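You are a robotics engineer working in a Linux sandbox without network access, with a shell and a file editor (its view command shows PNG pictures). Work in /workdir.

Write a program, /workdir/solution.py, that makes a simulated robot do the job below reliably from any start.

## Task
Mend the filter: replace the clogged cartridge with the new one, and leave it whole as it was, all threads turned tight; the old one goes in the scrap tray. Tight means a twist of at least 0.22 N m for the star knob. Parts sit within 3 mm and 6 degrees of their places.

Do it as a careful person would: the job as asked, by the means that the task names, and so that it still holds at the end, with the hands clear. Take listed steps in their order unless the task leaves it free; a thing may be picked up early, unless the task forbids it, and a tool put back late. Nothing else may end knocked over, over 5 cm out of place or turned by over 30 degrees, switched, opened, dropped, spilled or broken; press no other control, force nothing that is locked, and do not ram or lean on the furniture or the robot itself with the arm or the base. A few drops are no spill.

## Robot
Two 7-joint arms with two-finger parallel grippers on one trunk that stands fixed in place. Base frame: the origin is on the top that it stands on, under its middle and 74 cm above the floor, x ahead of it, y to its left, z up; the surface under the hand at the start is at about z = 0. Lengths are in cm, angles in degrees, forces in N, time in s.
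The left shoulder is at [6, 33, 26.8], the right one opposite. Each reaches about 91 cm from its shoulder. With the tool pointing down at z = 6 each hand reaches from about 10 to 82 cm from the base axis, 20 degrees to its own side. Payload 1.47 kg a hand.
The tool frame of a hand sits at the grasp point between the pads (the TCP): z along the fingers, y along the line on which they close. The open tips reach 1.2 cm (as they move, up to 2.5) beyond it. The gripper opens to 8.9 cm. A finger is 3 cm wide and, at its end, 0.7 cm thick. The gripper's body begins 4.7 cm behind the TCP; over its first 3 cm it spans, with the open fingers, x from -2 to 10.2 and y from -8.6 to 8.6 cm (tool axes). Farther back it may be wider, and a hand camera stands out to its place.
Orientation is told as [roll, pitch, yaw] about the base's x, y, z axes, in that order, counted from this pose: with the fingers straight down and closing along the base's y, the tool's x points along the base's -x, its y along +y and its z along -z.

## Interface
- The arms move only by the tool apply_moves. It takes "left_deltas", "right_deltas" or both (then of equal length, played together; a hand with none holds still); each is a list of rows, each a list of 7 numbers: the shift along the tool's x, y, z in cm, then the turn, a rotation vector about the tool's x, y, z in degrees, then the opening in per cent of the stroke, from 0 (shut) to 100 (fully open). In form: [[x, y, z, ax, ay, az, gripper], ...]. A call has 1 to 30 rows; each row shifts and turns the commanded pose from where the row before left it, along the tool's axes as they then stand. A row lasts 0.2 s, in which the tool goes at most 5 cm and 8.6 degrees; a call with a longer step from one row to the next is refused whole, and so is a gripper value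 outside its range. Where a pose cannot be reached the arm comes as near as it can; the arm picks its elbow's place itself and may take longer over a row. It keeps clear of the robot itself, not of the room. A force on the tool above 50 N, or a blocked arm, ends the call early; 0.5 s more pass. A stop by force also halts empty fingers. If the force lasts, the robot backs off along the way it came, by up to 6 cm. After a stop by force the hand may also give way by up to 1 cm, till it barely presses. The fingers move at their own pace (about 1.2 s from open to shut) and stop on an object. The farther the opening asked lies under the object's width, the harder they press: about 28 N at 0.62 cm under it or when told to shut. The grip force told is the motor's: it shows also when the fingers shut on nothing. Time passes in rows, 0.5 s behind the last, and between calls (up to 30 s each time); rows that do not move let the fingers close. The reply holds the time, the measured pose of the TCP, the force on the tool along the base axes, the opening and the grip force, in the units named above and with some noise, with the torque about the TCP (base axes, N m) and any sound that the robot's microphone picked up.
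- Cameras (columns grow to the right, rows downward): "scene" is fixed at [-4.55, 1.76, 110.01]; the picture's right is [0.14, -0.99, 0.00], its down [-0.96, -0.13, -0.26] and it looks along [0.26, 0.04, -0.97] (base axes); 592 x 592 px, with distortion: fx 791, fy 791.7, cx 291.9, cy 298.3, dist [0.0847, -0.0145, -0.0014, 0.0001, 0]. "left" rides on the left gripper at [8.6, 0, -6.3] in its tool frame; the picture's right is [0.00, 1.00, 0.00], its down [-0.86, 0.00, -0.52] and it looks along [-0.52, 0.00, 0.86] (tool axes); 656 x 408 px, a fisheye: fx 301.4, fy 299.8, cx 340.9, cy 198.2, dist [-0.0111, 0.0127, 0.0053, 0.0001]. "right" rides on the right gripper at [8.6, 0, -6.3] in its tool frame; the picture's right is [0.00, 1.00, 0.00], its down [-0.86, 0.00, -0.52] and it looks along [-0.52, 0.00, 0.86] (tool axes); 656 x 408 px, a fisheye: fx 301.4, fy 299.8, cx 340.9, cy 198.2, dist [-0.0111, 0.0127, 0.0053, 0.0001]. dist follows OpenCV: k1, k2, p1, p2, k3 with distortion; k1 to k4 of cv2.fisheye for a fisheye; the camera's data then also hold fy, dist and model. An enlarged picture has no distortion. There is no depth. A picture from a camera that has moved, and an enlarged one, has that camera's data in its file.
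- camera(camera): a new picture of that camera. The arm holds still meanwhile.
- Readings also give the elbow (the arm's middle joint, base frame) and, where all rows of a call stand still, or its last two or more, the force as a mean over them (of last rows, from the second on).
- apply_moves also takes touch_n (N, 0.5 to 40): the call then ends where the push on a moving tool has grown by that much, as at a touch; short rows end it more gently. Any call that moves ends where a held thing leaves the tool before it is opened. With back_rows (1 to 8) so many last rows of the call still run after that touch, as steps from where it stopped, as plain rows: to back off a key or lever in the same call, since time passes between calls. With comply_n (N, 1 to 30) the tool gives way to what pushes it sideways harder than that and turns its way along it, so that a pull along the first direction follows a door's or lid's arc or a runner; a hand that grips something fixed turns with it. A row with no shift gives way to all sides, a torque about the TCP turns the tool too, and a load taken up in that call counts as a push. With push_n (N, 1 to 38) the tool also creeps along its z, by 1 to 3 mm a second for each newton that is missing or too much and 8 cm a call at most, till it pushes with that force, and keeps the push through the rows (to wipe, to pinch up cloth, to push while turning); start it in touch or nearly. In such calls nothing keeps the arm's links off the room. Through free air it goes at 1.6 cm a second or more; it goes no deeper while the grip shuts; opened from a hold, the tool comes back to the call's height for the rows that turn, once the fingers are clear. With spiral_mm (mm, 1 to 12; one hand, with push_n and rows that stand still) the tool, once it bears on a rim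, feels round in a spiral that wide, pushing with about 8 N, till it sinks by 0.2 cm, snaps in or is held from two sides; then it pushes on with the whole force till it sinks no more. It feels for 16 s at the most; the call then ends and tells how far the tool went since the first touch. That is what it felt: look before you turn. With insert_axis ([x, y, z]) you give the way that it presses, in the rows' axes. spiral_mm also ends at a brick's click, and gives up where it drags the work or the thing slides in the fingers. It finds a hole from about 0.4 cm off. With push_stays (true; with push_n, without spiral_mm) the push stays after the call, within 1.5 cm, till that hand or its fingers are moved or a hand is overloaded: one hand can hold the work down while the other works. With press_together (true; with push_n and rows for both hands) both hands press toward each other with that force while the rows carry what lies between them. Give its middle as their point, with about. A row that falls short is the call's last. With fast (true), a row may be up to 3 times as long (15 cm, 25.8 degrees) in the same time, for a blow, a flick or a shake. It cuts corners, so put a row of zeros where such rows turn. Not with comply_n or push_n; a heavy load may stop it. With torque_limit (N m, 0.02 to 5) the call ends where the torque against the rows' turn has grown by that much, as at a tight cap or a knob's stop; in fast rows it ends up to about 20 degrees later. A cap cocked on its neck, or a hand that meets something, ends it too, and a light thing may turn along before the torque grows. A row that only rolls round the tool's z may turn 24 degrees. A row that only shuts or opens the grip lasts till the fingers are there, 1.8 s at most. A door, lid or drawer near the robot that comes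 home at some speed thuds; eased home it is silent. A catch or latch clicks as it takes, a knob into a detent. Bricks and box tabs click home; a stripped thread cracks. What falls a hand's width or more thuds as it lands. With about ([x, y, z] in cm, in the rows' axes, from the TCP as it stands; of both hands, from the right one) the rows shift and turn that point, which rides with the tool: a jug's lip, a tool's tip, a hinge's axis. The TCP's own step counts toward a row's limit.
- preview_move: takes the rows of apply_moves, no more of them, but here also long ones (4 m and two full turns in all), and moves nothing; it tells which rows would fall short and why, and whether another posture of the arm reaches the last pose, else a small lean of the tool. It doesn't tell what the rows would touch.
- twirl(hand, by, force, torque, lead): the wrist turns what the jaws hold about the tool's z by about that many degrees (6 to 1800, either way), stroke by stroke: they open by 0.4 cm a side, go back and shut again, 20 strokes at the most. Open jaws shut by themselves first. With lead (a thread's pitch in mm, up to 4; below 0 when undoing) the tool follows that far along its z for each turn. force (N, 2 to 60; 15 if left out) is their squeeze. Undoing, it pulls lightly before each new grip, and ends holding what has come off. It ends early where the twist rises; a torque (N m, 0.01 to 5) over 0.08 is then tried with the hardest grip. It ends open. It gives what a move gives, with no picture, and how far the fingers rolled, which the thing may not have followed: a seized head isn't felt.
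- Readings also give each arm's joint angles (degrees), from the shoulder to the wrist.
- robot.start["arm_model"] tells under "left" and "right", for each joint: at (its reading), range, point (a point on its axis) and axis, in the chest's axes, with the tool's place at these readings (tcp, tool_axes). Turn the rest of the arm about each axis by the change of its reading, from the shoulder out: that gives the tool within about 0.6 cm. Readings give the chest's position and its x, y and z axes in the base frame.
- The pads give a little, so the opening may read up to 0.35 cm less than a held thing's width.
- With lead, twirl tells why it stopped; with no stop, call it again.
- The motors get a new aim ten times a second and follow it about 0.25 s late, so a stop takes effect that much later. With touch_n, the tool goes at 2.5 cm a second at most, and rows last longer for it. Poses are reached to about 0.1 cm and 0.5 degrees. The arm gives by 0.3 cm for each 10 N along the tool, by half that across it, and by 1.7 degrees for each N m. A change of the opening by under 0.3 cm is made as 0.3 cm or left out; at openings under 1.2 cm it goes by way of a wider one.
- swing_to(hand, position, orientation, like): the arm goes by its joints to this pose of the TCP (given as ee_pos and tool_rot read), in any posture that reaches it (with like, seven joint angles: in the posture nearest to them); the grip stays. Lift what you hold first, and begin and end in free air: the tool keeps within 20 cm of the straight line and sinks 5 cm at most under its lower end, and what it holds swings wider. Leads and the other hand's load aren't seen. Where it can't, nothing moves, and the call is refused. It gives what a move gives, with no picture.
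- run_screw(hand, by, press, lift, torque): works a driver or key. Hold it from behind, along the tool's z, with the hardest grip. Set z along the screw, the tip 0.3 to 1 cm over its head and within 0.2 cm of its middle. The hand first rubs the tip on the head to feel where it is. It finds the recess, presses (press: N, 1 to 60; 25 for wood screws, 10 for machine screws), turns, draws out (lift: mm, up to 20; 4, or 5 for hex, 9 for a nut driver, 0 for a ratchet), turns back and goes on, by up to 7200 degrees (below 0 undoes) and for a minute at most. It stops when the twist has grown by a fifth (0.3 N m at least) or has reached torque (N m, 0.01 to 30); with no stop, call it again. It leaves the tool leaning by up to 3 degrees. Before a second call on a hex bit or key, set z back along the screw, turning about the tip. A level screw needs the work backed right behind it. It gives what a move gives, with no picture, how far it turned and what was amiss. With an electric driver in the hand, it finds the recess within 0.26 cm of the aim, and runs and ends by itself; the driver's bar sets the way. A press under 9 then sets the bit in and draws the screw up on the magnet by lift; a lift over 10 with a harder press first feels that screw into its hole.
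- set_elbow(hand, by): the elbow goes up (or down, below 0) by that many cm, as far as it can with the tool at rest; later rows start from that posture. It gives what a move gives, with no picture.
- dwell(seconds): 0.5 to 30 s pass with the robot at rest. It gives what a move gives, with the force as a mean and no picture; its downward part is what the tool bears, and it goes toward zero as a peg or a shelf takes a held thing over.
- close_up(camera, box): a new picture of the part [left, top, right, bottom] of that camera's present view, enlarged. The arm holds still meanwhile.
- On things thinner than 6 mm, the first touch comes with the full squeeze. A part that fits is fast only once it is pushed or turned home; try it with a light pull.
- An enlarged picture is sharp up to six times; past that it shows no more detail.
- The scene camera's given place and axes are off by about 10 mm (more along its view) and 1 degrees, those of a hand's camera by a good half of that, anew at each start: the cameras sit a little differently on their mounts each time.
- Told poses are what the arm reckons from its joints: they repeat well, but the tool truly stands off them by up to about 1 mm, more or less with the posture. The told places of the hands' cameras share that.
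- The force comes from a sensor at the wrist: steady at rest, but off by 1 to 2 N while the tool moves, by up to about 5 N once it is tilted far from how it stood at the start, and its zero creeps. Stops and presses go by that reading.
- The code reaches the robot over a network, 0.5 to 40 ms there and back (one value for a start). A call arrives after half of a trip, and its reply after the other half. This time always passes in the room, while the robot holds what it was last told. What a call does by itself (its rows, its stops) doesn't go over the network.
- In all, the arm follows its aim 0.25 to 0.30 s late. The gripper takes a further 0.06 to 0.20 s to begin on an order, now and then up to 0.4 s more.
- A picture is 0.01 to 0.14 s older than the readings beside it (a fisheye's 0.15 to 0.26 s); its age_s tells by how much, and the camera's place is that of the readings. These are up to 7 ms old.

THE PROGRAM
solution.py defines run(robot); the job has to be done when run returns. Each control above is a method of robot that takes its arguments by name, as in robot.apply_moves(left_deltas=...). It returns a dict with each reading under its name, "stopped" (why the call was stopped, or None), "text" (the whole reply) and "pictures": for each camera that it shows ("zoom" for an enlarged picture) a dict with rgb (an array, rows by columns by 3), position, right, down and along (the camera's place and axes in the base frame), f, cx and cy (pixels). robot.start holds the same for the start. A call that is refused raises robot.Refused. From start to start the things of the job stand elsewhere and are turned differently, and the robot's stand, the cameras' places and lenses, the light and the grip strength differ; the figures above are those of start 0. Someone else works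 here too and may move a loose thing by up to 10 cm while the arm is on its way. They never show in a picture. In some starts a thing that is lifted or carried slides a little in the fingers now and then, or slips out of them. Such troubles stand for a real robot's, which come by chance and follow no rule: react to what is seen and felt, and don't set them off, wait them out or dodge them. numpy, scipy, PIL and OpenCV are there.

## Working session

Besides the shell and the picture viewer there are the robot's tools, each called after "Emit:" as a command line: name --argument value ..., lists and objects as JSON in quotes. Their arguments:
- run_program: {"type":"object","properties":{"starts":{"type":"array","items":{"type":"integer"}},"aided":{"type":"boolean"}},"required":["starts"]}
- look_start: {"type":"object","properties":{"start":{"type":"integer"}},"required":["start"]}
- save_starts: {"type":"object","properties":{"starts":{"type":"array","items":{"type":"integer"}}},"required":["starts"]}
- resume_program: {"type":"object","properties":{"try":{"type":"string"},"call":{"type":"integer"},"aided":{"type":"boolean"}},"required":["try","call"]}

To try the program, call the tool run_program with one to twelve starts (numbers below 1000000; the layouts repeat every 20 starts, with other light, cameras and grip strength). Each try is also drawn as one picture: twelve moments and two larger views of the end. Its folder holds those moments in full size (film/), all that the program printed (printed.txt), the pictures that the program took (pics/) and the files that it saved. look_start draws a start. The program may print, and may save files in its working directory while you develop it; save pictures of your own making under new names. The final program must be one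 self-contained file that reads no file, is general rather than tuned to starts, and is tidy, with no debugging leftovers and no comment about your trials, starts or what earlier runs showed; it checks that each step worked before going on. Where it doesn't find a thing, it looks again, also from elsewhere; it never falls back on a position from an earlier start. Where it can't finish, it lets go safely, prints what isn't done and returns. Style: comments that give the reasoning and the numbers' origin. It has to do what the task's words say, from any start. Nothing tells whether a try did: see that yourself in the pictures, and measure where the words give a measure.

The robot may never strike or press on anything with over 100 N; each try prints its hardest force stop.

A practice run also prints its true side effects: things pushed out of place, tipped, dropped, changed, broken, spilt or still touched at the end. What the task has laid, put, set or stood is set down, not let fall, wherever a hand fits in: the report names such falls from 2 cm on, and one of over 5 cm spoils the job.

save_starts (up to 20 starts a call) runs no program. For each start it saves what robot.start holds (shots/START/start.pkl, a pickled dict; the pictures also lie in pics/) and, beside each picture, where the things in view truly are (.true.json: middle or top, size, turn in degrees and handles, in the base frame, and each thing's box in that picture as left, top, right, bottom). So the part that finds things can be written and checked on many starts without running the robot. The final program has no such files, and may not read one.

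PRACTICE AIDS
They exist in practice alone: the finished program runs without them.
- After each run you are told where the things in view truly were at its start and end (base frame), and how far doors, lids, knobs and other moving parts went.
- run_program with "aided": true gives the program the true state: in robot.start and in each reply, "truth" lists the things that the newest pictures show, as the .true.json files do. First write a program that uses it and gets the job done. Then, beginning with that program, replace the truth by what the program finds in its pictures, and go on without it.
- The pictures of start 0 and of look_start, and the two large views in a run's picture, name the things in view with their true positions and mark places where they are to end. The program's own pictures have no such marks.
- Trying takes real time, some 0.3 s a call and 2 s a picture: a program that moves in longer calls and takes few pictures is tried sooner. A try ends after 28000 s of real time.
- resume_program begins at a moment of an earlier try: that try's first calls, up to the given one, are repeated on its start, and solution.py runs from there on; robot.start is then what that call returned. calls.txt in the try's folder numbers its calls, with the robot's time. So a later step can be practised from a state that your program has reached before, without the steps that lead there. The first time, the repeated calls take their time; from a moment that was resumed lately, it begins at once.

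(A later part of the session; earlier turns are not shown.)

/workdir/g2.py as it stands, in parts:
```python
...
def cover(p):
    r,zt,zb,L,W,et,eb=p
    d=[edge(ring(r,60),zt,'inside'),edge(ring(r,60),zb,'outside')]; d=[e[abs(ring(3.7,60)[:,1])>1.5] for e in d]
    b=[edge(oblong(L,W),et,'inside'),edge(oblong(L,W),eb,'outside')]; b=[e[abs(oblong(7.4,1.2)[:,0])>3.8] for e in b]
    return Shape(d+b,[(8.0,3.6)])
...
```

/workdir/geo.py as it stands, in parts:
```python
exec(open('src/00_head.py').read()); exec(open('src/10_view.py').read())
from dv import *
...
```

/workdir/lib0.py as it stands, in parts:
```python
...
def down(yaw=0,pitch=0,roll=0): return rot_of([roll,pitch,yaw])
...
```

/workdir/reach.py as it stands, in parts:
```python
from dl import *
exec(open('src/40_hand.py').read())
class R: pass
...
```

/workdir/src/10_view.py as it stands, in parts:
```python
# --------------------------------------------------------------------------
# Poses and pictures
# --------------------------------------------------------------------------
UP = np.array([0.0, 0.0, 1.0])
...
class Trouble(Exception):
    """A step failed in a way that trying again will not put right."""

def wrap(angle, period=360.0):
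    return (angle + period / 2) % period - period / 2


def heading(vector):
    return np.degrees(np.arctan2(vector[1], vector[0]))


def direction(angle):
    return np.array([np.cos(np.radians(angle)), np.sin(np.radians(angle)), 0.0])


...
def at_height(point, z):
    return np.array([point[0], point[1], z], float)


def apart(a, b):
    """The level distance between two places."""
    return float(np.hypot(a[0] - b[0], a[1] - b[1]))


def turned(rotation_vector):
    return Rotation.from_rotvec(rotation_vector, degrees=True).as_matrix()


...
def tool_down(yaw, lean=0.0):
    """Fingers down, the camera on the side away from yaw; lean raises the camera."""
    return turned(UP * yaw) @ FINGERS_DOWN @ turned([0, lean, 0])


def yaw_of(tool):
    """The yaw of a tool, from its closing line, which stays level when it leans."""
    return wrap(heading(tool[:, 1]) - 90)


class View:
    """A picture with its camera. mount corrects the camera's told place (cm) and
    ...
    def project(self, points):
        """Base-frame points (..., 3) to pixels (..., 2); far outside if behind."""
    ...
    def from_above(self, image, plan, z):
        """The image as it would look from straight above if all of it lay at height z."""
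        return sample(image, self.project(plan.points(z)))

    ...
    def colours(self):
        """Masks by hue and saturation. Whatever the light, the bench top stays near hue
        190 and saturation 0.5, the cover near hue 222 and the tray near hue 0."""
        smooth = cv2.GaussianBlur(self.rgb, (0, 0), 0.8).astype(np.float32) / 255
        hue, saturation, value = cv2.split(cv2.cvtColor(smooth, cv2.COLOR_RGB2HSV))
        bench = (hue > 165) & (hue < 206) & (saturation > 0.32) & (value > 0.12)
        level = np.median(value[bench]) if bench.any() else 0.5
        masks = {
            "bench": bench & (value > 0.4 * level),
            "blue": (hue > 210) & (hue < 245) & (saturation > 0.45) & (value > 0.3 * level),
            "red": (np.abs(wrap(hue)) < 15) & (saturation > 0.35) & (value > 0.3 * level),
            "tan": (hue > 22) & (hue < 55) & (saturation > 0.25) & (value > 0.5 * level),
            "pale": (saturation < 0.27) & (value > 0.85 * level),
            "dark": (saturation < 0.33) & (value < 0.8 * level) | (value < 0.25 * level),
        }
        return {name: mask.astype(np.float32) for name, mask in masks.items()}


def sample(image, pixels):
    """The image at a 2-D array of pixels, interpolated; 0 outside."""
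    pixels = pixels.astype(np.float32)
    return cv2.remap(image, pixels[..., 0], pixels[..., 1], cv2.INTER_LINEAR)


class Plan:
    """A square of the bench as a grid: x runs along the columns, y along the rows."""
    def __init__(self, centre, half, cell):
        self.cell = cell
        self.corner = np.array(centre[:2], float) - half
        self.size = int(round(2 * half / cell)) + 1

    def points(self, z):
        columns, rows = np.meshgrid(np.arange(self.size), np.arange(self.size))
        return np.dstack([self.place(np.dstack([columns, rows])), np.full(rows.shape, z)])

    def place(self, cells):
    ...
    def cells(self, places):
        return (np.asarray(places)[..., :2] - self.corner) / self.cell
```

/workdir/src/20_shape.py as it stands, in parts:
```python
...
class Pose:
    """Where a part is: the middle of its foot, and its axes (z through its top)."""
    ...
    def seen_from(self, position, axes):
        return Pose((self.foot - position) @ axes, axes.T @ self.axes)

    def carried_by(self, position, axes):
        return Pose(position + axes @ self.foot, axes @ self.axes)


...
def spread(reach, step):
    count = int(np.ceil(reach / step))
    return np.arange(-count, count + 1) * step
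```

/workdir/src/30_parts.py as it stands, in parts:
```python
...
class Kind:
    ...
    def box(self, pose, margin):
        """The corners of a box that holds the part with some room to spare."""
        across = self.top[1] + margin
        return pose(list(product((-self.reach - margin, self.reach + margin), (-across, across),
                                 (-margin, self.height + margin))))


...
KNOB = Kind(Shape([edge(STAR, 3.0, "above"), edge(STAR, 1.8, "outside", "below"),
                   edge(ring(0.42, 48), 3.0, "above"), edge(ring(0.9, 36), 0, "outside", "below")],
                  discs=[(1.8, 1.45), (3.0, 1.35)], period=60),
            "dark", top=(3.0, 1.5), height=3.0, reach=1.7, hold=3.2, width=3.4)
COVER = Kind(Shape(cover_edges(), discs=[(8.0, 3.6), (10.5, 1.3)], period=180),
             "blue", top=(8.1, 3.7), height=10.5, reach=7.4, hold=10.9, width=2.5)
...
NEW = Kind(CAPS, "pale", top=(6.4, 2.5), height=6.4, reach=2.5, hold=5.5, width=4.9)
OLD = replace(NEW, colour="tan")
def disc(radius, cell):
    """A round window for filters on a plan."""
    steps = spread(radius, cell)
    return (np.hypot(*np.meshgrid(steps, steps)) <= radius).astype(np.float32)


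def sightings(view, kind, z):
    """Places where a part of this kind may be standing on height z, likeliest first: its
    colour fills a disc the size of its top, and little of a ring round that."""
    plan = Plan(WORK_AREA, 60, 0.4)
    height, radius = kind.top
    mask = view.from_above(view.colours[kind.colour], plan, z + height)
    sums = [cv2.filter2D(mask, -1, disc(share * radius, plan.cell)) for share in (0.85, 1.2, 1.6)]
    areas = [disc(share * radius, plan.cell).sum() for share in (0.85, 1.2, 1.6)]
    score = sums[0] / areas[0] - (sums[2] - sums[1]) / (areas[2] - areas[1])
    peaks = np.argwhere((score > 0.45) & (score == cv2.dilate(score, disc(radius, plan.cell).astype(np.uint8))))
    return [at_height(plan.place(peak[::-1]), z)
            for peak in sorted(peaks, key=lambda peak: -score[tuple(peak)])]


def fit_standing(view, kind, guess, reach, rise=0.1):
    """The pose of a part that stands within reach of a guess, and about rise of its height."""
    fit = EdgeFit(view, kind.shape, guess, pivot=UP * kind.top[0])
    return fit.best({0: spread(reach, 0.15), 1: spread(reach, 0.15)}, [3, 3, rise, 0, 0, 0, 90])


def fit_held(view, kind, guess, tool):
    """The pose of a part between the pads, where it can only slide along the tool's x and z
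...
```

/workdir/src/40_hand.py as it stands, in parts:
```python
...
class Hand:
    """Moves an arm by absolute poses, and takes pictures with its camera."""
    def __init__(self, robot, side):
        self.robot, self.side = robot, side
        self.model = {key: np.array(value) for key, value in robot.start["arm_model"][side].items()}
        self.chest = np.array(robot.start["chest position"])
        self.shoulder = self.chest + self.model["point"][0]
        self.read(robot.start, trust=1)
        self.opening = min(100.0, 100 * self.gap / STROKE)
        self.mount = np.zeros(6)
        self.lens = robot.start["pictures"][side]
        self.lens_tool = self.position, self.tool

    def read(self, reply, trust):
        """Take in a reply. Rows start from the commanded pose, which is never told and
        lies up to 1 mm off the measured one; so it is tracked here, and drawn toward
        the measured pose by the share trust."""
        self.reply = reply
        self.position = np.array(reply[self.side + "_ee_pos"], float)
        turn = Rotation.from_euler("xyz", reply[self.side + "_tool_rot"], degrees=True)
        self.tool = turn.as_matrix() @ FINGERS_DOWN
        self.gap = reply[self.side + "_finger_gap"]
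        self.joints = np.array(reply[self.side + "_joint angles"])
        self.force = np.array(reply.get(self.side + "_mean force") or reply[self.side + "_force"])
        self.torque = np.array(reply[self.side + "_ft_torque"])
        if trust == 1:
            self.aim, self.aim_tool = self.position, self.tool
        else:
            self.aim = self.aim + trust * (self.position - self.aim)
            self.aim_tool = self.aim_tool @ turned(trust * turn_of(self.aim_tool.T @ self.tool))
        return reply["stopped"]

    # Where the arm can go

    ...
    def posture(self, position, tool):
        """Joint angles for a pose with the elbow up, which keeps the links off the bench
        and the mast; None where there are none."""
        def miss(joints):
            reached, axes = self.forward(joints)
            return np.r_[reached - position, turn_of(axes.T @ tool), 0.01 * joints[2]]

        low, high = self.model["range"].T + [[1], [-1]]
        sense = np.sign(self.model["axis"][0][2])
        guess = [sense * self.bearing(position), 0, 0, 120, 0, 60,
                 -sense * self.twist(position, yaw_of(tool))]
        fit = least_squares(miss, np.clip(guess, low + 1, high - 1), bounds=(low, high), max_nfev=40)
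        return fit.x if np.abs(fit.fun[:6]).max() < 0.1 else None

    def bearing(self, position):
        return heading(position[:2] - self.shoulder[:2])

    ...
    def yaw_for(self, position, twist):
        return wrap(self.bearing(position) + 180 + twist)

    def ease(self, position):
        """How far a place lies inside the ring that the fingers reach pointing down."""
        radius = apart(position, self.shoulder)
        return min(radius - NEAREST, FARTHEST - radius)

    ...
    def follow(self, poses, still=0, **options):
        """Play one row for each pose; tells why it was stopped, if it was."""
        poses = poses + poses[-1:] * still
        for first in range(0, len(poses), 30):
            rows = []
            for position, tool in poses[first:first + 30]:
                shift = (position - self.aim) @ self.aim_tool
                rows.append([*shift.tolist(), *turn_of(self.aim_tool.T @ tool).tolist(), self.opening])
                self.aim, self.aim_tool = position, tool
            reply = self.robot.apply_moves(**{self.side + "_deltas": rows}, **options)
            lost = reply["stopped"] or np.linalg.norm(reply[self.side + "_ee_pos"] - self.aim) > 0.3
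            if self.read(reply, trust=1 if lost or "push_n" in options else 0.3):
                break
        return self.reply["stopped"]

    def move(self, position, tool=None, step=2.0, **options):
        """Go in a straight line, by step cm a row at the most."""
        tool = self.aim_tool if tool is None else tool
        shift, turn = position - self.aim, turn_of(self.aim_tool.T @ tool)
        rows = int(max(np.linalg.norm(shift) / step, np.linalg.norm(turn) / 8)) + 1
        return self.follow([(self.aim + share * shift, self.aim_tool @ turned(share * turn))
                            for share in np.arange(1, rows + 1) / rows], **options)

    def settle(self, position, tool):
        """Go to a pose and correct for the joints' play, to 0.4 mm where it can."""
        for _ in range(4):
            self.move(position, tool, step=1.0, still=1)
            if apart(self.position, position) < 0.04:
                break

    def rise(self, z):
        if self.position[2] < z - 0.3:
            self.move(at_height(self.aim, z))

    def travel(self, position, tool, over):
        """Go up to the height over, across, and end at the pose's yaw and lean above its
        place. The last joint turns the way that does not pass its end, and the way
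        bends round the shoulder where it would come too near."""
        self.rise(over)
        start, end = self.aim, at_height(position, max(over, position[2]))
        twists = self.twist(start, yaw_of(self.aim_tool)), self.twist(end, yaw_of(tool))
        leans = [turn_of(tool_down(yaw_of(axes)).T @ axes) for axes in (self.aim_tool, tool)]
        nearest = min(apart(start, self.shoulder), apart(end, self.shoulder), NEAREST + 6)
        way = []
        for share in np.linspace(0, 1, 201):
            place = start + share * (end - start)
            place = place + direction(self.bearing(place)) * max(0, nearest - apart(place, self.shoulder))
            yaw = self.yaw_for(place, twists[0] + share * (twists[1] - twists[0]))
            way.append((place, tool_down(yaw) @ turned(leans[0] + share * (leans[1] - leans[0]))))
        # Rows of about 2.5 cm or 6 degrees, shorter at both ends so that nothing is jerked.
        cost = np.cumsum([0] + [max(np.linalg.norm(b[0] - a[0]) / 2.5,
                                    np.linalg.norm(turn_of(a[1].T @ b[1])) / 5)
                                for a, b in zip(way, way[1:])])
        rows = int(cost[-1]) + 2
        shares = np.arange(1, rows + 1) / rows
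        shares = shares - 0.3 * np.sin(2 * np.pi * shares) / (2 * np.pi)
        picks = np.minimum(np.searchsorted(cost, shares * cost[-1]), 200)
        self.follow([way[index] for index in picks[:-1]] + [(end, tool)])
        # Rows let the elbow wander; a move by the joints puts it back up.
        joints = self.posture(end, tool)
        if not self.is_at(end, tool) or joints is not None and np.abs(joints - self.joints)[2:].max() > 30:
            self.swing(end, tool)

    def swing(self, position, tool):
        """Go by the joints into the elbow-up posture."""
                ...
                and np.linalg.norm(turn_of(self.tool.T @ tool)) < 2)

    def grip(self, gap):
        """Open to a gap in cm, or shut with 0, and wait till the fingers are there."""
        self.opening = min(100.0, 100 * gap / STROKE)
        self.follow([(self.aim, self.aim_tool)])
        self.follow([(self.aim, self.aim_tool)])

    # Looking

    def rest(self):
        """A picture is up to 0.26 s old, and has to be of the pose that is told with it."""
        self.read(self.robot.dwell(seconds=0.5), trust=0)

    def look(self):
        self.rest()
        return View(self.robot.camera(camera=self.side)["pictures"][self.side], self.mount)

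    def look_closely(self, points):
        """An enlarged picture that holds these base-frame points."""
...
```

```bash
cd /workdir; python - <<'E'
s=open('src/30_parts.py').read()
a=s.index('def sightings('); b=s.index('def fit_standing')
s=s[:a]+'''def sightings(view, kind, z):
    """Places where a part of this kind may be standing on height z, likeliest first: its
    colour fills a disc the size of its top and little of a ring round that, and there is
    bench near by."""
    plan = Plan(WORK_AREA, 60, 0.4)
    height, radius = kind.top
    mask = view.from_above(view.colours[kind.colour], plan, z + height)
    core, inner, outer = (disc(share * radius, plan.cell) for share in (0.85, 1.2, 1.6))
    score = (cv2.filter2D(mask, -1, core) / core.sum()
             - (cv2.filter2D(mask, -1, outer) - cv2.filter2D(mask, -1, inner))
             / (outer.sum() - inner.sum()))
    bench = cv2.blur(view.from_above(view.colours["bench"], plan, z + height), (51, 51))
    peaks = (score == cv2.dilate(score, inner.astype(np.uint8))) & (score > 0.45) & (bench > 0.1)
    return [at_height(plan.place(peak[::-1]), z)
            for peak in sorted(np.argwhere(peaks), key=lambda peak: -score[tuple(peak)])]


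'''+s[b:]
open('src/30_parts.py','w').write(s)

s=open('src/10_view.py').read()
s=s.replace('''def wrap(''','''class Slipped(Exception):
    """What the hand held has left it."""


def wrap(''')
s=s.replace('''        self.size = int(round(2 * half / cell)) + 1

    def points(self, z):
        columns, rows = np.meshgrid(np.arange(self.size), np.arange(self.size))
        return np.dstack([self.place(np.dstack([columns, rows])), np.full(rows.shape, z)])
''','''        steps = np.arange(round(2 * half / cell) + 1)
        self.places = self.place(np.dstack(np.meshgrid(steps, steps)))

    def points(self, z):
        return np.dstack([self.places, np.full(self.places.shape[:2], z)])
''')
s=s.replace('''    """The level distance between two places."""
    return float(np.hypot(a[0] - b[0], a[1] - b[1]))''','''    """The level distance between places."""
    return np.linalg.norm(np.asarray(a)[..., :2] - np.asarray(b)[..., :2], axis=-1)''')
open('src/10_view.py','w').write(s)

s=open('src/40_hand.py').read()
s=s.replace('''        self.mount = np.zeros(6)
''','''        self.load_width = None  # the opening on what it holds
        self.mount = np.zeros(6)
''')
s=s.replace('''        self.read(robot.start, trust=1)
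        self.opening = min(100.0, 100 * self.gap / STROKE)
        self.load_width = None  # the opening on what it holds
''','''        self.load_width = None  # the opening on what it holds
        self.read(robot.start, trust=1)
        self.opening = min(100.0, 100 * self.gap / STROKE)
''')
s=s.replace('''        self.force = np.array(reply.get(self.side + "_mean force") or reply[self.side + "_force"])
        self.torque = np.array(reply[self.side + "_ft_torque"])
''','')
s=s.replace('''        return reply["stopped"]

    # Where''','''        if self.load_width and self.gap < self.load_width - 0.8:
            self.load_width = None
            raise Slipped
        return reply["stopped"]

    # Where''')
s=s.replace('''        sense = np.sign(self.model["axis"][0][2])
        guess = [sense * self.bearing(position), 0, 0, 120, 0, 60,
                 -sense * self.twist(position, yaw_of(tool))]''','''        guess = [self.sense * self.bearing(position), 0, 0, 120, 0, 60,
                 -self.sense * self.twist(position, yaw_of(tool))]''')
s=s.replace('''        self.load_width = None  # the''','''        self.sense = np.sign(self.model["axis"][0][2])  # which way the first joint counts
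        self.load_width = None  # the''')
s=s.replace("return min(radius - NEAREST, FARTHEST - radius)","return np.minimum(radius - NEAREST, FARTHEST - radius)")
s=s.replace('''            if self.read(reply, trust=1 if lost or "push_n" in options else 0.3):
                break''','''            self.read(reply, trust=1 if lost or "push_n" in options else 0.3)
            if lost:
                break''')
s=s.replace('''    def rise(self, z):''','''    def feel_down(self, z, step):
        """Go straight down to a height, or till something is touched; tells if it was.
        The force reading wavers by 2 N in a move, so a touch is taken at 3.5 N."""
        return bool(self.move(at_height(self.aim, z), step=step, touch_n=3.5))

    def rise(self, z):''')
s=s.replace('''        twists = self.twist(start, yaw_of(self.aim_tool)), self.twist(end, yaw_of(tool))
''','''        wound = -self.sense * self.joints[6]
        twists = (wound + wrap(self.twist(start, yaw_of(self.aim_tool)) - wound),
                  self.twist(end, yaw_of(tool)))
''')
s=s.replace('''    # Looking
''','''    def twirl(self, by, torque):
        """Turn a knob along its thread; tells why it stopped, if it did."""
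        self.load_width = None
        stopped = self.read(self.robot.twirl(hand=self.side, by=by, lead=float(np.sign(by)) * PITCH,
                                             force=30, torque=torque), trust=1)
        self.opening = 0.0 if self.reply[self.side + "_grasp_force"] > 5 else 100 * self.gap / STROKE
        return stopped or ""

    # Looking
''')
open('src/40_hand.py','w').write(s)
E
cat > src/35_bench.py <<'E'
# --------------------------------------------------------------------------
# The bench: where there is room, and where the tray is
# --------------------------------------------------------------------------

def hand_outline():
    """Points of the underside of the open hand, in the tool's axes: the finger tips, their
    knuckles, the gripper's body and the camera."""
    blocks = [(-1.5, 1.5, 4.5, 2.0), (-1.5, 1.5, 7.5, -2.5), (-2, 10.2, 8.6, -4.7), (10, 13, 3, -6)]
    return np.array([(x, y, z) for near, far, side, z in blocks
                     for x in np.linspace(near, far, 6) for y in np.linspace(-side, side, 9)])


class Bench:
    """What the hands' pictures have shown of the bench top."""

    def __init__(self):
        self.plan = Plan(WORK_AREA, 60, 1.0)
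        self.bare = np.zeros(self.plan.places.shape[:2], bool)
        self.red = self.bare.copy()

    def survey(self, view):
        self.bare |= view.from_above(view.colours["bench"], self.plan, 0) > 0.9
        self.red |= view.from_above(view.colours["red"], self.plan, TRAY_RIM / 2) > 0.9

    def heights(self, body, items):
        """How high things may stand on each cell, given the filter's body and the items.
        What has never been seen bare is taken for tall, unless it is a small patch."""
        along, across = np.moveaxis((self.plan.places - body.foot[:2]) @ body.axes[:2, :2], -1, 0)
        on_filter = (np.abs(along) < 12) & (np.abs(across) < 7)
        unseen = cv2.morphologyEx((~self.bare).astype(np.uint8), cv2.MORPH_OPEN, np.ones((2, 2)))
        tall = cv2.morphologyEx((unseen & ~on_filter & ~self.red).astype(np.uint8), cv2.MORPH_OPEN,
                                disc(6, self.plan.cell).astype(np.uint8))
        heights = np.select([on_filter, tall > 0, self.red, unseen > 0],
                            [FILTER_TOP, TALL, TRAY_RIM, NEW.height], 0).astype(np.float32)
        for item in items:
            under = apart(self.plan.places, item.pose.foot) < item.kind.reach + 1
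            heights[under] = np.maximum(heights[under], item.pose.foot[2] + item.kind.height)
        return heights

    def under(self, heights, points):
        return sample(heights, self.plan.cells(points)[None])[0]

    def crowding(self, heights, position, tool):
        """How deep the hand at this pose dips into things, on average, in cm."""
        points = position + hand_outline() @ tool.T
        return np.maximum(self.under(heights, points) - points[:, 2], 0).mean()

    def tallest(self, heights, start, end, radius):
        """The greatest height within a radius of the straight way."""
        grown = cv2.dilate(heights, disc(radius, self.plan.cell).astype(np.uint8))
        return self.under(grown, np.linspace(start, end, 40)).max()

    def room(self, taken):
        """For each cell, how far it is to the nearest that is taken."""
        return self.plan.cell * cv2.distanceTransform((~taken).astype(np.uint8), cv2.DIST_L2, 5)

    def tray_room(self, view):
        """For each cell, how far it lies inside the tray as this picture shows it. The tray
        is the one large red thing; its hull bridges what the fingers hide."""
        red = view.from_above(view.colours["red"], self.plan, TRAY_RIM / 2) > 0.5
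        patches, _ = cv2.findContours(red.astype(np.uint8), cv2.RETR_EXTERNAL, cv2.CHAIN_APPROX_SIMPLE)
        inside = np.zeros(red.shape, np.uint8)
        if patches:
            cv2.fillConvexPoly(inside, cv2.convexHull(max(patches, key=cv2.contourArea)), 1)
        return self.room(inside == 0) - self.plan.cell / 2


E
cat > src/50_job.py <<'E'
# --------------------------------------------------------------------------
# Finding, taking and putting down
# --------------------------------------------------------------------------

@dataclass(eq=False)
class Item:
    """One loose part, with where it last stood."""
    name: str
    kind: Kind
    pose: Pose = None


class Worker:
    """The robot at the bench. One hand works at a time while the other waits aside."""

    def __init__(self, robot):
        self.robot = robot
        self.hands = [Hand(robot, side) for side in ("left", "right")]
        self.hand = None    # the hand at work
        self.load = None    # the item that it holds
        self.held = None    # that item's pose in the tool's axes
        self.bench = Bench()
        self.body = None    # the filter's bolted body; its x runs through the studs
        self.items = []
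        self.tray = None    # a place well inside the tray

    # Getting about

    def park(self, hand):
        """Out to its own side and high up, clear of the bench and the other arm."""
        position = at_height(hand.shoulder + 32 * direction(75 * np.sign(hand.shoulder[1])), 38)
        hand.rise(SURVEY)
        hand.swing(position, tool_down(hand.yaw_for(position, 0)))

    def use(self, hand):
        if self.hand not in (None, hand):
            self.park(self.hand)
        self.hand = hand
        return hand

    def nearest_hand(self, place):
        return min(self.hands, key=lambda hand: apart(hand.shoulder, place))

    def heights(self, without=None):
        return self.bench.heights(self.body, [item for item in self.items if item.pose
                                              and item not in (without, self.load)])

    def go(self, position, tool):
        """Travel to above a place, with the fingers or the load clear of all on the way."""
        hang, reach = (self.held.foot[2], self.load.kind.reach) if self.load else (0, 2)
        tallest = self.bench.tallest(self.heights(), self.hand.position, position, reach + 2)
        self.hand.travel(position, tool, max(CARRY, tallest + hang + 2.5))

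    def tools(self, position, yaws, leans, item):
        """The ways that the hand can stand at a place, best first: clear of things,
        upright, and with the last joint near its middle."""
        hand, heights = self.hand, self.heights(without=item)
        if yaws is None:
            yaws = [hand.yaw_for(position, twist) for twist in spread(140, 20)]
        options = [(20 * self.bench.crowding(heights, position, tool_down(yaw, lean)) + abs(lean) / 3
                    + abs(hand.twist(position, yaw)) / 100, yaw, lean)
                   for yaw, lean in product(yaws, leans) if abs(hand.twist(position, yaw)) < 160]
        for _, yaw, lean in sorted(options):
            if hand.posture(position, tool_down(yaw, lean)) is not None:
                yield tool_down(yaw, lean)

    # Finding

    def confirm(self, item, guess, reach=1.2, rise=0.0):
        """Look closely whether an item stands near a guess; if so, note where exactly."""
        view = self.hand.look_closely(item.kind.box(guess, reach + 0.5))
        pose, score = fit_standing(view, item.kind, guess, reach, rise)
        if score > SURE:
            item.pose = pose
        return score > SURE

    def glance(self):
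        """A picture, which also adds to what is known of the bench."""
        view = self.hand.look()
        self.bench.survey(view)
        return view

    def spot(self, item, view, z, rise=0.0):
        """Check the likeliest places in a picture for an item that stands on height z."""
        twins = [other.pose.foot for other in self.items
                 if other is not item and other.kind is item.kind and other.pose]
        places = [place for place in sightings(view, item.kind, z)
                  if all(apart(place, twin) > 2.5 for twin in twins)]
        axes = item.pose.axes if item.pose else np.eye(3)
        return any(self.confirm(item, Pose(place, axes), rise=rise) for place in places[:3])

    def lookouts(self, leads):
        """Pictures from above each lead and then from all over the bench, each from three
        sides. A hand with a load keeps to its own side."""
        sweep = [hand.shoulder + radius * direction(angle * np.sign(hand.shoulder[1]))
                 for hand in self.hands for angle, radius in ((-35, 35), (-20, 55), (25, 45))]
        for lead in [*leads, *sweep]:
            hand = self.hand if self.load else self.use(self.nearest_hand(lead))
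            radius = np.clip(apart(lead, hand.shoulder), 25, 58)
            position = at_height(hand.shoulder + radius * direction(hand.bearing(lead)), SURVEY)
            for twist in (0, 120, -120):
                hand.travel(position, tool_down(hand.yaw_for(position, twist)), SURVEY)
                yield self.glance()

    def search(self, item, leads, z=0.0, rise=0.0):
        if not any(self.spot(item, view, z, rise) for view in self.lookouts(leads)):
            raise Trouble(f"{item.name} is nowhere to be seen")

    def spot_tray(self, view):
        """Note a place in the tray if the picture shows it: in its middle, or toward the
        robot where it stands far off. Half its width is 7.5 cm."""
        room = self.bench.tray_room(view)
        ease = np.max([hand.ease(self.bench.plan.places) for hand in self.hands], axis=0)
        if room.max() < 5:
            return False
        score = np.where(room > 4.4, room + np.minimum(ease, 2), -np.inf)
        self.tray = at_height(self.bench.plan.places.reshape(-1, 2)[score.argmax()], TRAY_FLOOR)
        return True

    def search_tray(self, leads):
        if not any(self.spot_tray(view) for view in self.lookouts(leads)):
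            raise Trouble("the scrap tray is nowhere to be seen")

    # Taking

    def take_hold(self, item):
        """Note that the shut fingers hold an item that was at its pose."""
        self.load, self.hand.load_width = item, item.kind.width
        self.held = item.pose.seen_from(self.hand.position, self.hand.tool)

    def let_go(self):
        """Open round the load and go up to where the camera sees it well."""
        hand, item = self.hand, self.load
        item.pose = Pose(self.load_pose().foot, turned(UP * heading(self.load_pose().axes[:, 0])))
        self.load = hand.load_width = None
        hand.grip(item.kind.width + SPARE)
        hand.rise(hand.position[2] + HOVER)

    def load_pose(self):
        return self.held.carried_by(self.hand.position, self.hand.tool)

    def check_load(self):
        """Measure how the load sits in the fingers now, since it may have slid."""
        hand, kind = self.hand, self.load.kind
        guess = self.load_pose()
        lower = Pose(guess.foot + 2 * hand.tool[:, 2], guess.axes)
        view = hand.look_closely(np.r_[kind.box(guess, 0.8), kind.box(lower, 0.8)])
        pose, score = fit_held(view, kind, guess, hand.tool)
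        if score > SURE:
            self.held = pose.seen_from(hand.position, hand.tool)
        return score > SURE

    def pick(self, item, hand=None, yaw=None):
        """Take an item from where it stands, looking at it afresh on the way down."""
        kind = item.kind
        for attempt in range(6):
            hand = self.use(hand or self.nearest_hand(item.pose.foot))
            spin, z = heading(item.pose.axes[:, 0]), item.pose.foot[2]
            yaws = [yaw] if yaw is not None else [spin, spin + 180] if kind is COVER else None
            grasp = item.pose(UP * kind.hold)
            tool = next(self.tools(grasp, yaws, (0, -15, 15, 30), item), None)
            if tool is None:
                raise Trouble(f"{item.name} is out of reach")
            self.go(grasp + UP * HOVER, tool)
            hand.grip(kind.width + SPARE)
            hand.feel_down(grasp[2] + HOVER, BRISK)
            if not self.confirm(item, item.pose):
                self.search(item, [item.pose.foot])
                hand = yaw = None
                continue
            hand.settle(item.pose(UP * (kind.hold + HOVER)), tool)
            if not hand.feel_down(grasp[2], BRISK) and self.confirm(item, item.pose, reach=0.6):
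                hand.settle(item.pose(UP * kind.hold), tool)
                hand.grip(0)
                if abs(hand.gap - kind.width) < 0.3:
                    self.take_hold(item)
                    hand.move(hand.aim + UP * 3, step=0.5)
                    return
                hand.grip(kind.width + SPARE)
            hand.rise(grasp[2] + HOVER)
        raise Trouble(f"{item.name} cannot be gripped")

    # Putting down

    def upright_lean(self):
        """The lean of the tool at which the load stands upright."""
        x, _, z = self.held.axes[:, 2]
        return np.degrees(np.arctan2(x, -z))

    def tool_for(self, place, yaw):
        """The tool pose that stands the load's foot on a place. For the cover, yaw is that
        of its ears."""
        lean = self.upright_lean()
        if self.load.kind is COVER:
            yaw = yaw - wrap(heading(tool_down(0, lean) @ self.held.axes[:, 0]), 180)
        tool = tool_down(yaw, lean)
        return place - tool @ self.held.foot, tool

    def lower(self, place, yaw, clear):
        """Line the load up over a place with its foot at the height clear, and lower it till
        it touches. Tells how far above the place it came to rest."""
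        hand = self.hand
        hand.settle(*self.tool_for(at_height(place, clear), yaw))
        touched = hand.feel_down(self.tool_for(place, yaw)[0][2] - 0.5, GENTLE)
        self.check_load()
        return self.load_pose().foot[2] - place[2] if touched else np.inf

    def approach(self, place, yaw, clear):
        """Carry the load over a place, and bring its foot down near the height clear."""
        self.go(*self.tool_for(at_height(place, clear), yaw))
        self.check_load()
        self.hand.move(*self.tool_for(at_height(place, self.load_pose().foot[2]), yaw), step=1.0)
        self.hand.feel_down(self.tool_for(at_height(place, clear), yaw)[0][2], BRISK)

    def free_yaw(self, place):
        """The yaw at which the hand has most room to stand its load on a place."""
        position = place + UP * self.load.kind.hold
        tool = next(self.tools(position, None, [self.upright_lean()], self.load), None)
        if tool is None:
            raise Trouble(f"there is no way to put {self.load.name} down")
        return yaw_of(tool)

    def stand(self, place, yaw):
        """Stand the load on a level place that it is over, and see that it stands there."""
        item = self.load
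        self.check_load()
        if abs(self.lower(place, yaw, place[2] + 2)) > 0.5:
            return False
        self.let_go()
        if not self.confirm(item, Pose(at_height(item.pose.foot, place[2]), item.pose.axes)):
            self.search(item, [place])
        return True

    def set_aside(self, hands=()):
        """Stand the load on bare bench near the filter, where these hands reach it too. The
        hand sweeps a circle of 13 cm; more room than that is of no use."""
        places, refused = self.bench.plan.places, []
        for _ in range(4):
            heights = self.heights()
            room = np.minimum(self.bench.room(heights > TRAY_RIM), self.bench.room(heights > 0) + 4)
            score = np.minimum(room, 13) - 0.15 * apart(places, self.body.foot)
            for hand in (self.hand, *hands):
                score += 3 * np.minimum(hand.ease(places) - 6, 0)
            for centre, radius in [((0, 0), 22), *((hand.shoulder, 26) for hand in self.hands), *refused]:
                score += 3 * np.minimum(apart(places, centre) - radius, 0)
            place = at_height(places.reshape(-1, 2)[score.argmax()], 0)
            yaw = self.free_yaw(place)
            self.go(*self.tool_for(place, yaw))
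            view, near = self.glance(), apart(places, place) < 4.5
            foreign = view.from_above(view.colours["pale"] + view.colours["red"], self.bench.plan, 0)
            if foreign[near].mean() < 0.1:
                self.approach(place, yaw, 3)
                if self.stand(place, yaw):
                    return
            refused.append((place, 8))
        raise Trouble(f"there is no free place for {self.load.name}")

    def bring(self, item, put):
        """Have put set an item in its place, taking the item up anew where it has slipped
        out, or where put found it badly held and set it aside."""
        for _ in range(6):
            try:
                if self.load is not item:
                    self.pick(item)
                if put():
                    return
            except Slipped:
                self.load = None
                fell_from = self.hand.position
                self.hand.grip(STROKE)
                self.search(item, [fell_from])
        raise Trouble(f"{item.name} will not go in its place")


# --------------------------------------------------------------------------
# The job
# --------------------------------------------------------------------------

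class Mender(Worker):
    """The steps of the leaflet."""

    def __init__(self, robot):
        super().__init__(robot)
        self.cover = Item("the cover", COVER)
        self.old = Item("the clogged cartridge", OLD)
        self.new = Item("the new cartridge", NEW)
        self.knobs = {end: Item("a star knob", KNOB) for end in (-1, 1)}
        self.items = [self.cover, self.old, self.new, *self.knobs.values()]
        self.bodies = {}  # the filter's body as each hand reckons it

    def steps(self):
        return [("find the filter, the new cartridge and the tray", self.look_round),
                ("take the first knob off", lambda: self.take_knob_off(-1)),
                ("take the second knob off", lambda: self.take_knob_off(1)),
                ("take the cover off", self.take_cover_off),
                ("put the clogged cartridge in the tray", self.scrap_old),
                ("seat the new cartridge", self.seat_new),
                ("put the cover on", self.put_cover_on),
                ("screw the first knob on", lambda: self.screw_knob_on(1)),
                ("screw the second knob on", lambda: self.screw_knob_on(-1)),
                ("check that both knobs are tight", self.check_knobs)]

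    # Where the filter is

    def on_filter(self, end, z):
        """A point on the filter's axis (end 0) or on a stud's, as the working hand reckons."""
        return self.bodies.get(self.hand, self.body)([end * STUD, 0, z])

    def filter_yaw(self):
        """The yaw at which the fingers close across the line of the studs."""
        along = heading(self.bodies.get(self.hand, self.body).axes[:, 0])
        return min((along, along + 180), key=lambda yaw: abs(self.hand.twist(self.body.foot, yaw)))

    def look_round(self):
        leads = sightings(View(self.robot.start["pictures"]["scene"]), COVER, COVER_SEAT)[:1]
        for hand in self.hands:
            self.park(hand)
        scene = View(self.robot.camera(camera="scene")["pictures"]["scene"])
        # The scene camera is off by up to 3 cm, so it only tells where to look.
        self.search(self.cover, sightings(scene, COVER, COVER_SEAT)[:1] + leads, COVER_SEAT, rise=1.5)
        self.body = Pose(at_height(self.cover.pose.foot, 0), self.cover.pose.axes)
        first = self.hand
        for hand in sorted(self.hands, key=lambda hand: hand is not first):
            if hand is first or hand.ease(self.body.foot) > STUD:
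                self.use(hand)
                self.calibrate()
                self.survey()
        self.cover.pose = Pose(self.on_filter(0, COVER_SEAT), self.body.axes)
        if not self.new.pose:
            self.search(self.new, sightings(scene, NEW, 0)[:2])
        if self.tray is None:
            self.search_tray([])

    def survey(self):
        """From over the filter, look all round for bare bench, the tray and the new cartridge."""
        hand, position = self.hand, self.on_filter(0, SURVEY)
        for twist in (-135, -45, 45, 135):
            hand.travel(position, tool_down(hand.yaw_for(position, twist)), SURVEY)
            view = self.glance()
            self.spot_tray(view)
            if not self.new.pose:
                self.spot(self.new, view, 0)

    def calibrate(self):
        """Find how the camera sits on its hand, and where the filter is, from the knobs as
        they show from several sides and heights. The camera's told place is off by up to
        1.5 cm, and the parts have to meet within about 1 mm."""
        hand, marks = self.hand, []

        def body_at(values):
            return Pose([*values[6:8], 0], turned(UP * values[8]))

        def misses(values):
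            rows = []
            for picture, end, pixel in marks:
                view, top = View(picture, values[:6]), body_at(values)([end * STUD, 0, FILTER_TOP])
                rows.append((view.project(top) - pixel) * np.linalg.norm(top - view.position) / picture["f"])
            return np.array(rows)

        first = np.r_[hand.mount, self.body.foot[:2], heading(self.body.axes[:, 0])]
        doubt = np.array([1, 1, 1, 0.7, 0.7, 0.7, 3, 3, 5])
        values = first
        for shift in (0, 25):
            stations = [(0, 27, 20), (0, 20, 125), (0, 24, -40), (0, 20, -135), (-1, 19, None), (1, 19, None)]
            for over, z, twist in stations:
                position = self.on_filter(over, z + shift / 10)
                yaw = self.filter_yaw() if twist is None else hand.yaw_for(position, twist + shift)
                hand.travel(position, tool_down(yaw), SURVEY if not marks else position[2])
                hand.move(position)
                guesses = {end: Pose(self.on_filter(end, KNOB_SEAT)) for end in ([over] if over else [-1, 1])}
                view = hand.look_closely(np.concatenate([KNOB.box(guess, 1.8) for guess in guesses.values()]))
                for end, guess in guesses.items():
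                    pose, score = fit_standing(view, KNOB, guess, reach=1.8, rise=2)
                    if score > 0.6:
                        marks.append((view.picture, end, view.project(pose(UP * KNOB.height))))
                values = least_squares(lambda v: np.r_[misses(v).ravel() / 0.02, (v - first) / doubt],
                                       values, loss="soft_l1", x_scale=doubt).x
                hand.mount, self.bodies[hand] = values[:6], body_at(values)
            if len(marks) >= 8 and np.quantile(np.abs(misses(values)), 0.85) < 0.06:
                self.body = self.bodies[hand]
                return
        raise Trouble("the filter's knobs cannot be measured")

    def filter_hand(self, other_place=None):
        """Of the hands that reach the filter, the nearest to it or to another place."""
        place = self.body.foot if other_place is None else other_place
        return min(self.bodies, key=lambda hand: apart(hand.shoulder, place))

    # Taking apart

    def straddle_knob(self, end):
        """Bring the open fingers round a knob that is on its stud."""
        hand, knob = self.use(self.filter_hand()), self.knobs[end]
        tool, hover = tool_down(self.filter_yaw()), self.on_filter(end, KNOB_SEAT + KNOB.hold + HOVER)
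        self.go(hover, tool)
        hand.grip(KNOB.width + 1.6)
        hand.settle(hover, tool)
        if not self.confirm(knob, Pose(self.on_filter(end, KNOB_SEAT)), reach=0.3, rise=1):
            raise Trouble("a knob is not on its stud")
        grasp = self.on_filter(end, knob.pose.foot[2] + KNOB.hold)
        if hand.feel_down(grasp[2], BRISK):
            raise Trouble("something is in the way of the fingers at a knob")
        hand.settle(grasp, tool)

    def unscrew(self, end):
        """The thread is six turns long, and one call makes two or three."""
        self.straddle_knob(end)
        hand, knob = self.hand, self.knobs[end]
        if not any("come off" in hand.twirl(-1800, torque=0.8) for _ in range(6)):
            raise Trouble("a knob does not come off")
        knob.pose = Pose(hand.position - UP * KNOB.hold)
        self.take_hold(knob)

    def take_knob_off(self, end):
        self.unscrew(end)
        self.bring(self.knobs[end], lambda: self.set_aside() or True)

    def take_cover_off(self):
        self.use(self.filter_hand())
        self.cover.pose = Pose(self.on_filter(0, COVER_SEAT), turned(UP * self.filter_yaw()))
        self.pick(self.cover, self.hand, self.filter_yaw())
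        self.bring(self.cover, lambda: self.set_aside() or True)

    def scrap_old(self):
        self.use(self.filter_hand(self.tray))
        self.old.pose = Pose(self.on_filter(0, CARTRIDGE_SEAT))
        self.pick(self.old, self.hand, self.filter_yaw())
        self.bring(self.old, self.put_in_tray)

    def put_in_tray(self):
        """The tray may have been moved, so it is looked at twice on the way down."""
        def room_at(view, place):
            return self.bench.under(self.bench.tray_room(view), place[None])[0]

        place = self.tray
        yaw = self.free_yaw(place)
        self.go(*self.tool_for(place, yaw))
        view = self.glance()
        if not self.spot_tray(view):
            self.search_tray([place])
        if apart(place, self.tray) > 3:
            return False
        place = self.tray
        self.approach(place, yaw, TRAY_RIM + 3)
        if room_at(self.glance(), place) < 3 or not self.stand(place, yaw):
            return False
        self.hand.rise(CARRY)
        return room_at(self.glance(), self.old.pose.foot) > OLD.reach

    # Putting together

    def well_held(self):
        """Whether the load sits square enough in the fingers to be fitted."""
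        kind = self.load.kind
        off_centre = abs(self.held(UP * kind.hold)[0])
        return (abs(self.upright_lean()) < (2.5 if kind is KNOB else 6)
                and off_centre < (0.15 if kind is KNOB else 0.8)
                and self.held.foot[2] - kind.hold < (0.7 if kind is KNOB else 1.3))

    def fit_load(self, end, seat, clear):
        """Lower the load onto the filter till its foot is at the height seat. It is lined up
        at the height clear. One that is badly held is set aside, to be taken anew."""
        hand, near = self.hand, self.filter_hand()
        if hand in self.bodies and abs(self.upright_lean()) < 6:
            place, yaw = self.on_filter(end, seat), self.filter_yaw()
            self.approach(place, yaw, clear)
            for attempt in range(4):
                if not (self.check_load() and self.well_held()):
                    break
                short = self.lower(place, yaw, clear)
                if 0.25 < short < np.inf and attempt:
                    hand.follow([(hand.aim, hand.aim_tool)], still=2, push_n=8, spiral_mm=3)
                    self.check_load()
                    short = self.load_pose().foot[2] - seat
                if abs(short) < 0.25:
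                    return True
                hand.rise(self.tool_for(at_height(place, clear), yaw)[0][2])
        self.set_aside([near])
        return False

    def fit_part(self, item, seat, clear):
        if not self.fit_load(0, seat, clear):
            return False
        self.let_go()
        place = self.on_filter(0, seat)
        if not self.confirm(item, Pose(place, item.pose.axes), reach=0.3, rise=1):
            self.search(item, [place])
        return np.linalg.norm(item.pose.foot - place) < 0.3

    def seat_new(self):
        self.bring(self.new, lambda: self.fit_part(self.new, CARTRIDGE_SEAT, CARTRIDGE_SEAT + 3.5))

    def put_cover_on(self):
        self.bring(self.cover, lambda: self.fit_part(self.cover, COVER_SEAT, CARTRIDGE_SEAT + NEW.height + 1.5))

    def tighten(self):
        return any("torque asked for" in self.hand.twirl(1800, TIGHT) for _ in range(6))

    def knob_is_home(self, end):
        self.hand.rise(KNOB_SEAT + KNOB.hold + HOVER)
        knob, place = self.knobs[end], self.on_filter(end, KNOB_SEAT)
        return (self.confirm(knob, Pose(place), reach=0.3, rise=1)
                and np.linalg.norm(knob.pose.foot - place) < 0.25)

    def screw_knob_on(self, end):
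        def put():
            if not self.fit_load(end, THREAD_START, STUD_TOP + 1.5):
                return False
            self.load = None
            if self.tighten() and self.knob_is_home(end):
                return True
            self.unscrew(end)
            return False

        self.bring(self.knobs[end], put)

    def check_knobs(self):
        """Drawing one ear down can slacken the other, so the first knob is tried again."""
        self.straddle_knob(1)
        if not (self.tighten() and self.knob_is_home(1)):
            raise Trouble("a knob does not get tight")

    def stand_back(self):
        """Leave nothing in the hand, and the hand clear of the bench."""
        if self.load:
            with suppress(Trouble, Slipped, self.robot.Refused):
                self.set_aside()
        if self.hand:
            with suppress(Trouble, Slipped, self.robot.Refused):
                self.park(self.hand)


def run(robot):
    mender = Mender(robot)
    steps = mender.steps()
    try:
        while steps:
            steps[0][1]()
            steps.pop(0)
    except (Trouble, robot.Refused) as trouble:
        print(f"Stopped: {trouble}. Not done: " + "; ".join(name for name, _ in steps) + ".")
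    mender.stand_back()
E
cat > src/00_head.py <<'E'
from contextlib import suppress
from dataclasses import dataclass, replace
from functools import cached_property
from itertools import product

import cv2
import numpy as np
from scipy.optimize import least_squares
from scipy.spatial.transform import Rotation

STROKE = 8.88
NEAREST, FARTHEST = 18.5, 68.0
STUD = 6.2
WORK_AREA = (35, 0)
STUD_TOP = 12.5
COVER_SEAT, CARTRIDGE_SEAT, KNOB_SEAT, THREAD_START, FILTER_TOP = 2.4, 3.0, 10.5, 11.2, 13.5
PITCH = 1.25
TIGHT = 0.35
TRAY_FLOOR, TRAY_RIM = 0.4, 3.0
TALL = 27.0
SURVEY, CARRY, HOVER = 34.0, 23.0, 7.5
SPARE = 2.4
BRISK, GENTLE = 0.5, 0.2
SURE = 0.33

E
cat > dev.py <<'E'


# ---- development logging (not part of the final program)
import functools, time as _time, traceback, pickle as _pk
_LOG = open("log.txt", "a")
_S = {"d": 0, "t": 0, "n": 0, "truth": None}
def _f(x):
    if isinstance(x, np.ndarray): return str(np.round(x, 2).tolist()) if x.size <= 4 else (f"tool({yaw_of(x):.0f})" if x.shape == (3, 3) else "arr")
    if isinstance(x, Pose): return f"P{np.round(x.foot, 2).tolist()} tilt {min(x.tilt,180-x.tilt):.1f} spin {heading(x.axes[:, 0]):.1f}"
    if isinstance(x, Item): return x.name.split()[1]
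    if isinstance(x, Kind): return x.colour
    if isinstance(x, Hand): return x.side
    if isinstance(x, (float, np.floating)): return f"{x:.2f}"
    if isinstance(x, (list, tuple)): return "(" + ", ".join(map(_f, x[:4])) + ")"
    if isinstance(x, (View,)) or callable(x): return "."
    return str(x)[:150]
def _log(*a): _LOG.write(f"{_S['t']:6.1f} #{_S['n']:<3d} " + " " * _S["d"] + " ".join(map(str, a)) + "\n"); _LOG.flush()
def _wrap(f, name, skip, enter=True):
    @functools.wraps(f)
    def g(*a, **k):
        s = name + "(" + ", ".join([_f(x) for x in a[skip:]] + [f"{n}={_f(v)}" for n, v in k.items()]) + ")"
        if enter: _log(s)
        _S["d"] += 1
        try: r = f(*a, **k)
        except BaseException as e:
            _S["d"] -= 1; _log("!!", name, type(e).__name__, e); raise
        _S["d"] -= 1
        extra = ""
        if name == "check_load": extra = "held " + _f(a[0].held) + f" lean {a[0].upright_lean():.1f} gap {a[0].hand.gap}"
        if name == "calibrate": extra = _f(a[0].body) + " " + str(a[0].hand.mount.round(2))
        if name == "spot_tray": extra = _f(a[0].tray)
        if name in ("feel_down", "twirl", "swing"): extra = _f(a[0].position) + f" gap {a[0].gap} rolled {a[0].reply.get('fingers rolled','')}"
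        if r is not None or extra or not enter: _log(name if enter else s, "->", _f(r), extra)
        return r
    return g
for _c, _ns, _e in ((Worker, "park search search_tray pick lower stand set_aside let_go", True), (Worker, "check_load spot_tray", False),
                (Mender, "calibrate survey unscrew take_cover_off scrap_old put_in_tray fit_load fit_part seat_new put_cover_on screw_knob_on check_knobs", True),
                (Mender, "well_held knob_is_home", False), (Hand, "swing twirl feel_down", False)):
    for _n in _ns.split():
        if hasattr(_c, _n): setattr(_c, _n, _wrap(getattr(_c, _n), _n, 1, _e))
for _n in ("fit_standing", "fit_held"):
    globals()[_n] = _wrap(globals()[_n], _n, 1 if _n == "fit_standing" else 9, False)
class _Robot:
    def __init__(s, r): s.r = r; s.start = r.start; s.Refused = r.Refused
    def __getattr__(s, n):
        def g(**k):
            _S["n"] += 1
            r = getattr(s.r, n)(**k); _S["t"] = r.get("time", _S["t"])
            st = r.get("stopped")
            if st and "as much as was asked" not in st and n != "twirl": _log("STOP", n, st[:300])
            for l in r["text"].split("\n"):
                if any(w in l for w in ("sound", "heard", "thud", "click", "crack")) : _log("SOUND", l[:200])
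            return r
        return g
_run = run
def run(robot):
    global print
    _p = print
    def print(*a): _log("PRINT", *a); _p(*a)
    try: _run(_Robot(robot))
    except Exception:
        _log(traceback.format_exc()); raise
    _log("END cpu", _time.process_time())
E
cat > build.sh <<'E'
#!/bin/bash
cd /workdir; cat src/*.py > solution.py; [ "$1" = final ] || cat dev.py >> solution.py
python -c "exec(open('solution.py').read().replace('open(\"log.txt\", \"a\")','None'))" && wc -l solution.py
E
chmod +x build.sh; ./build.sh
```

```text
1281 solution.py
```

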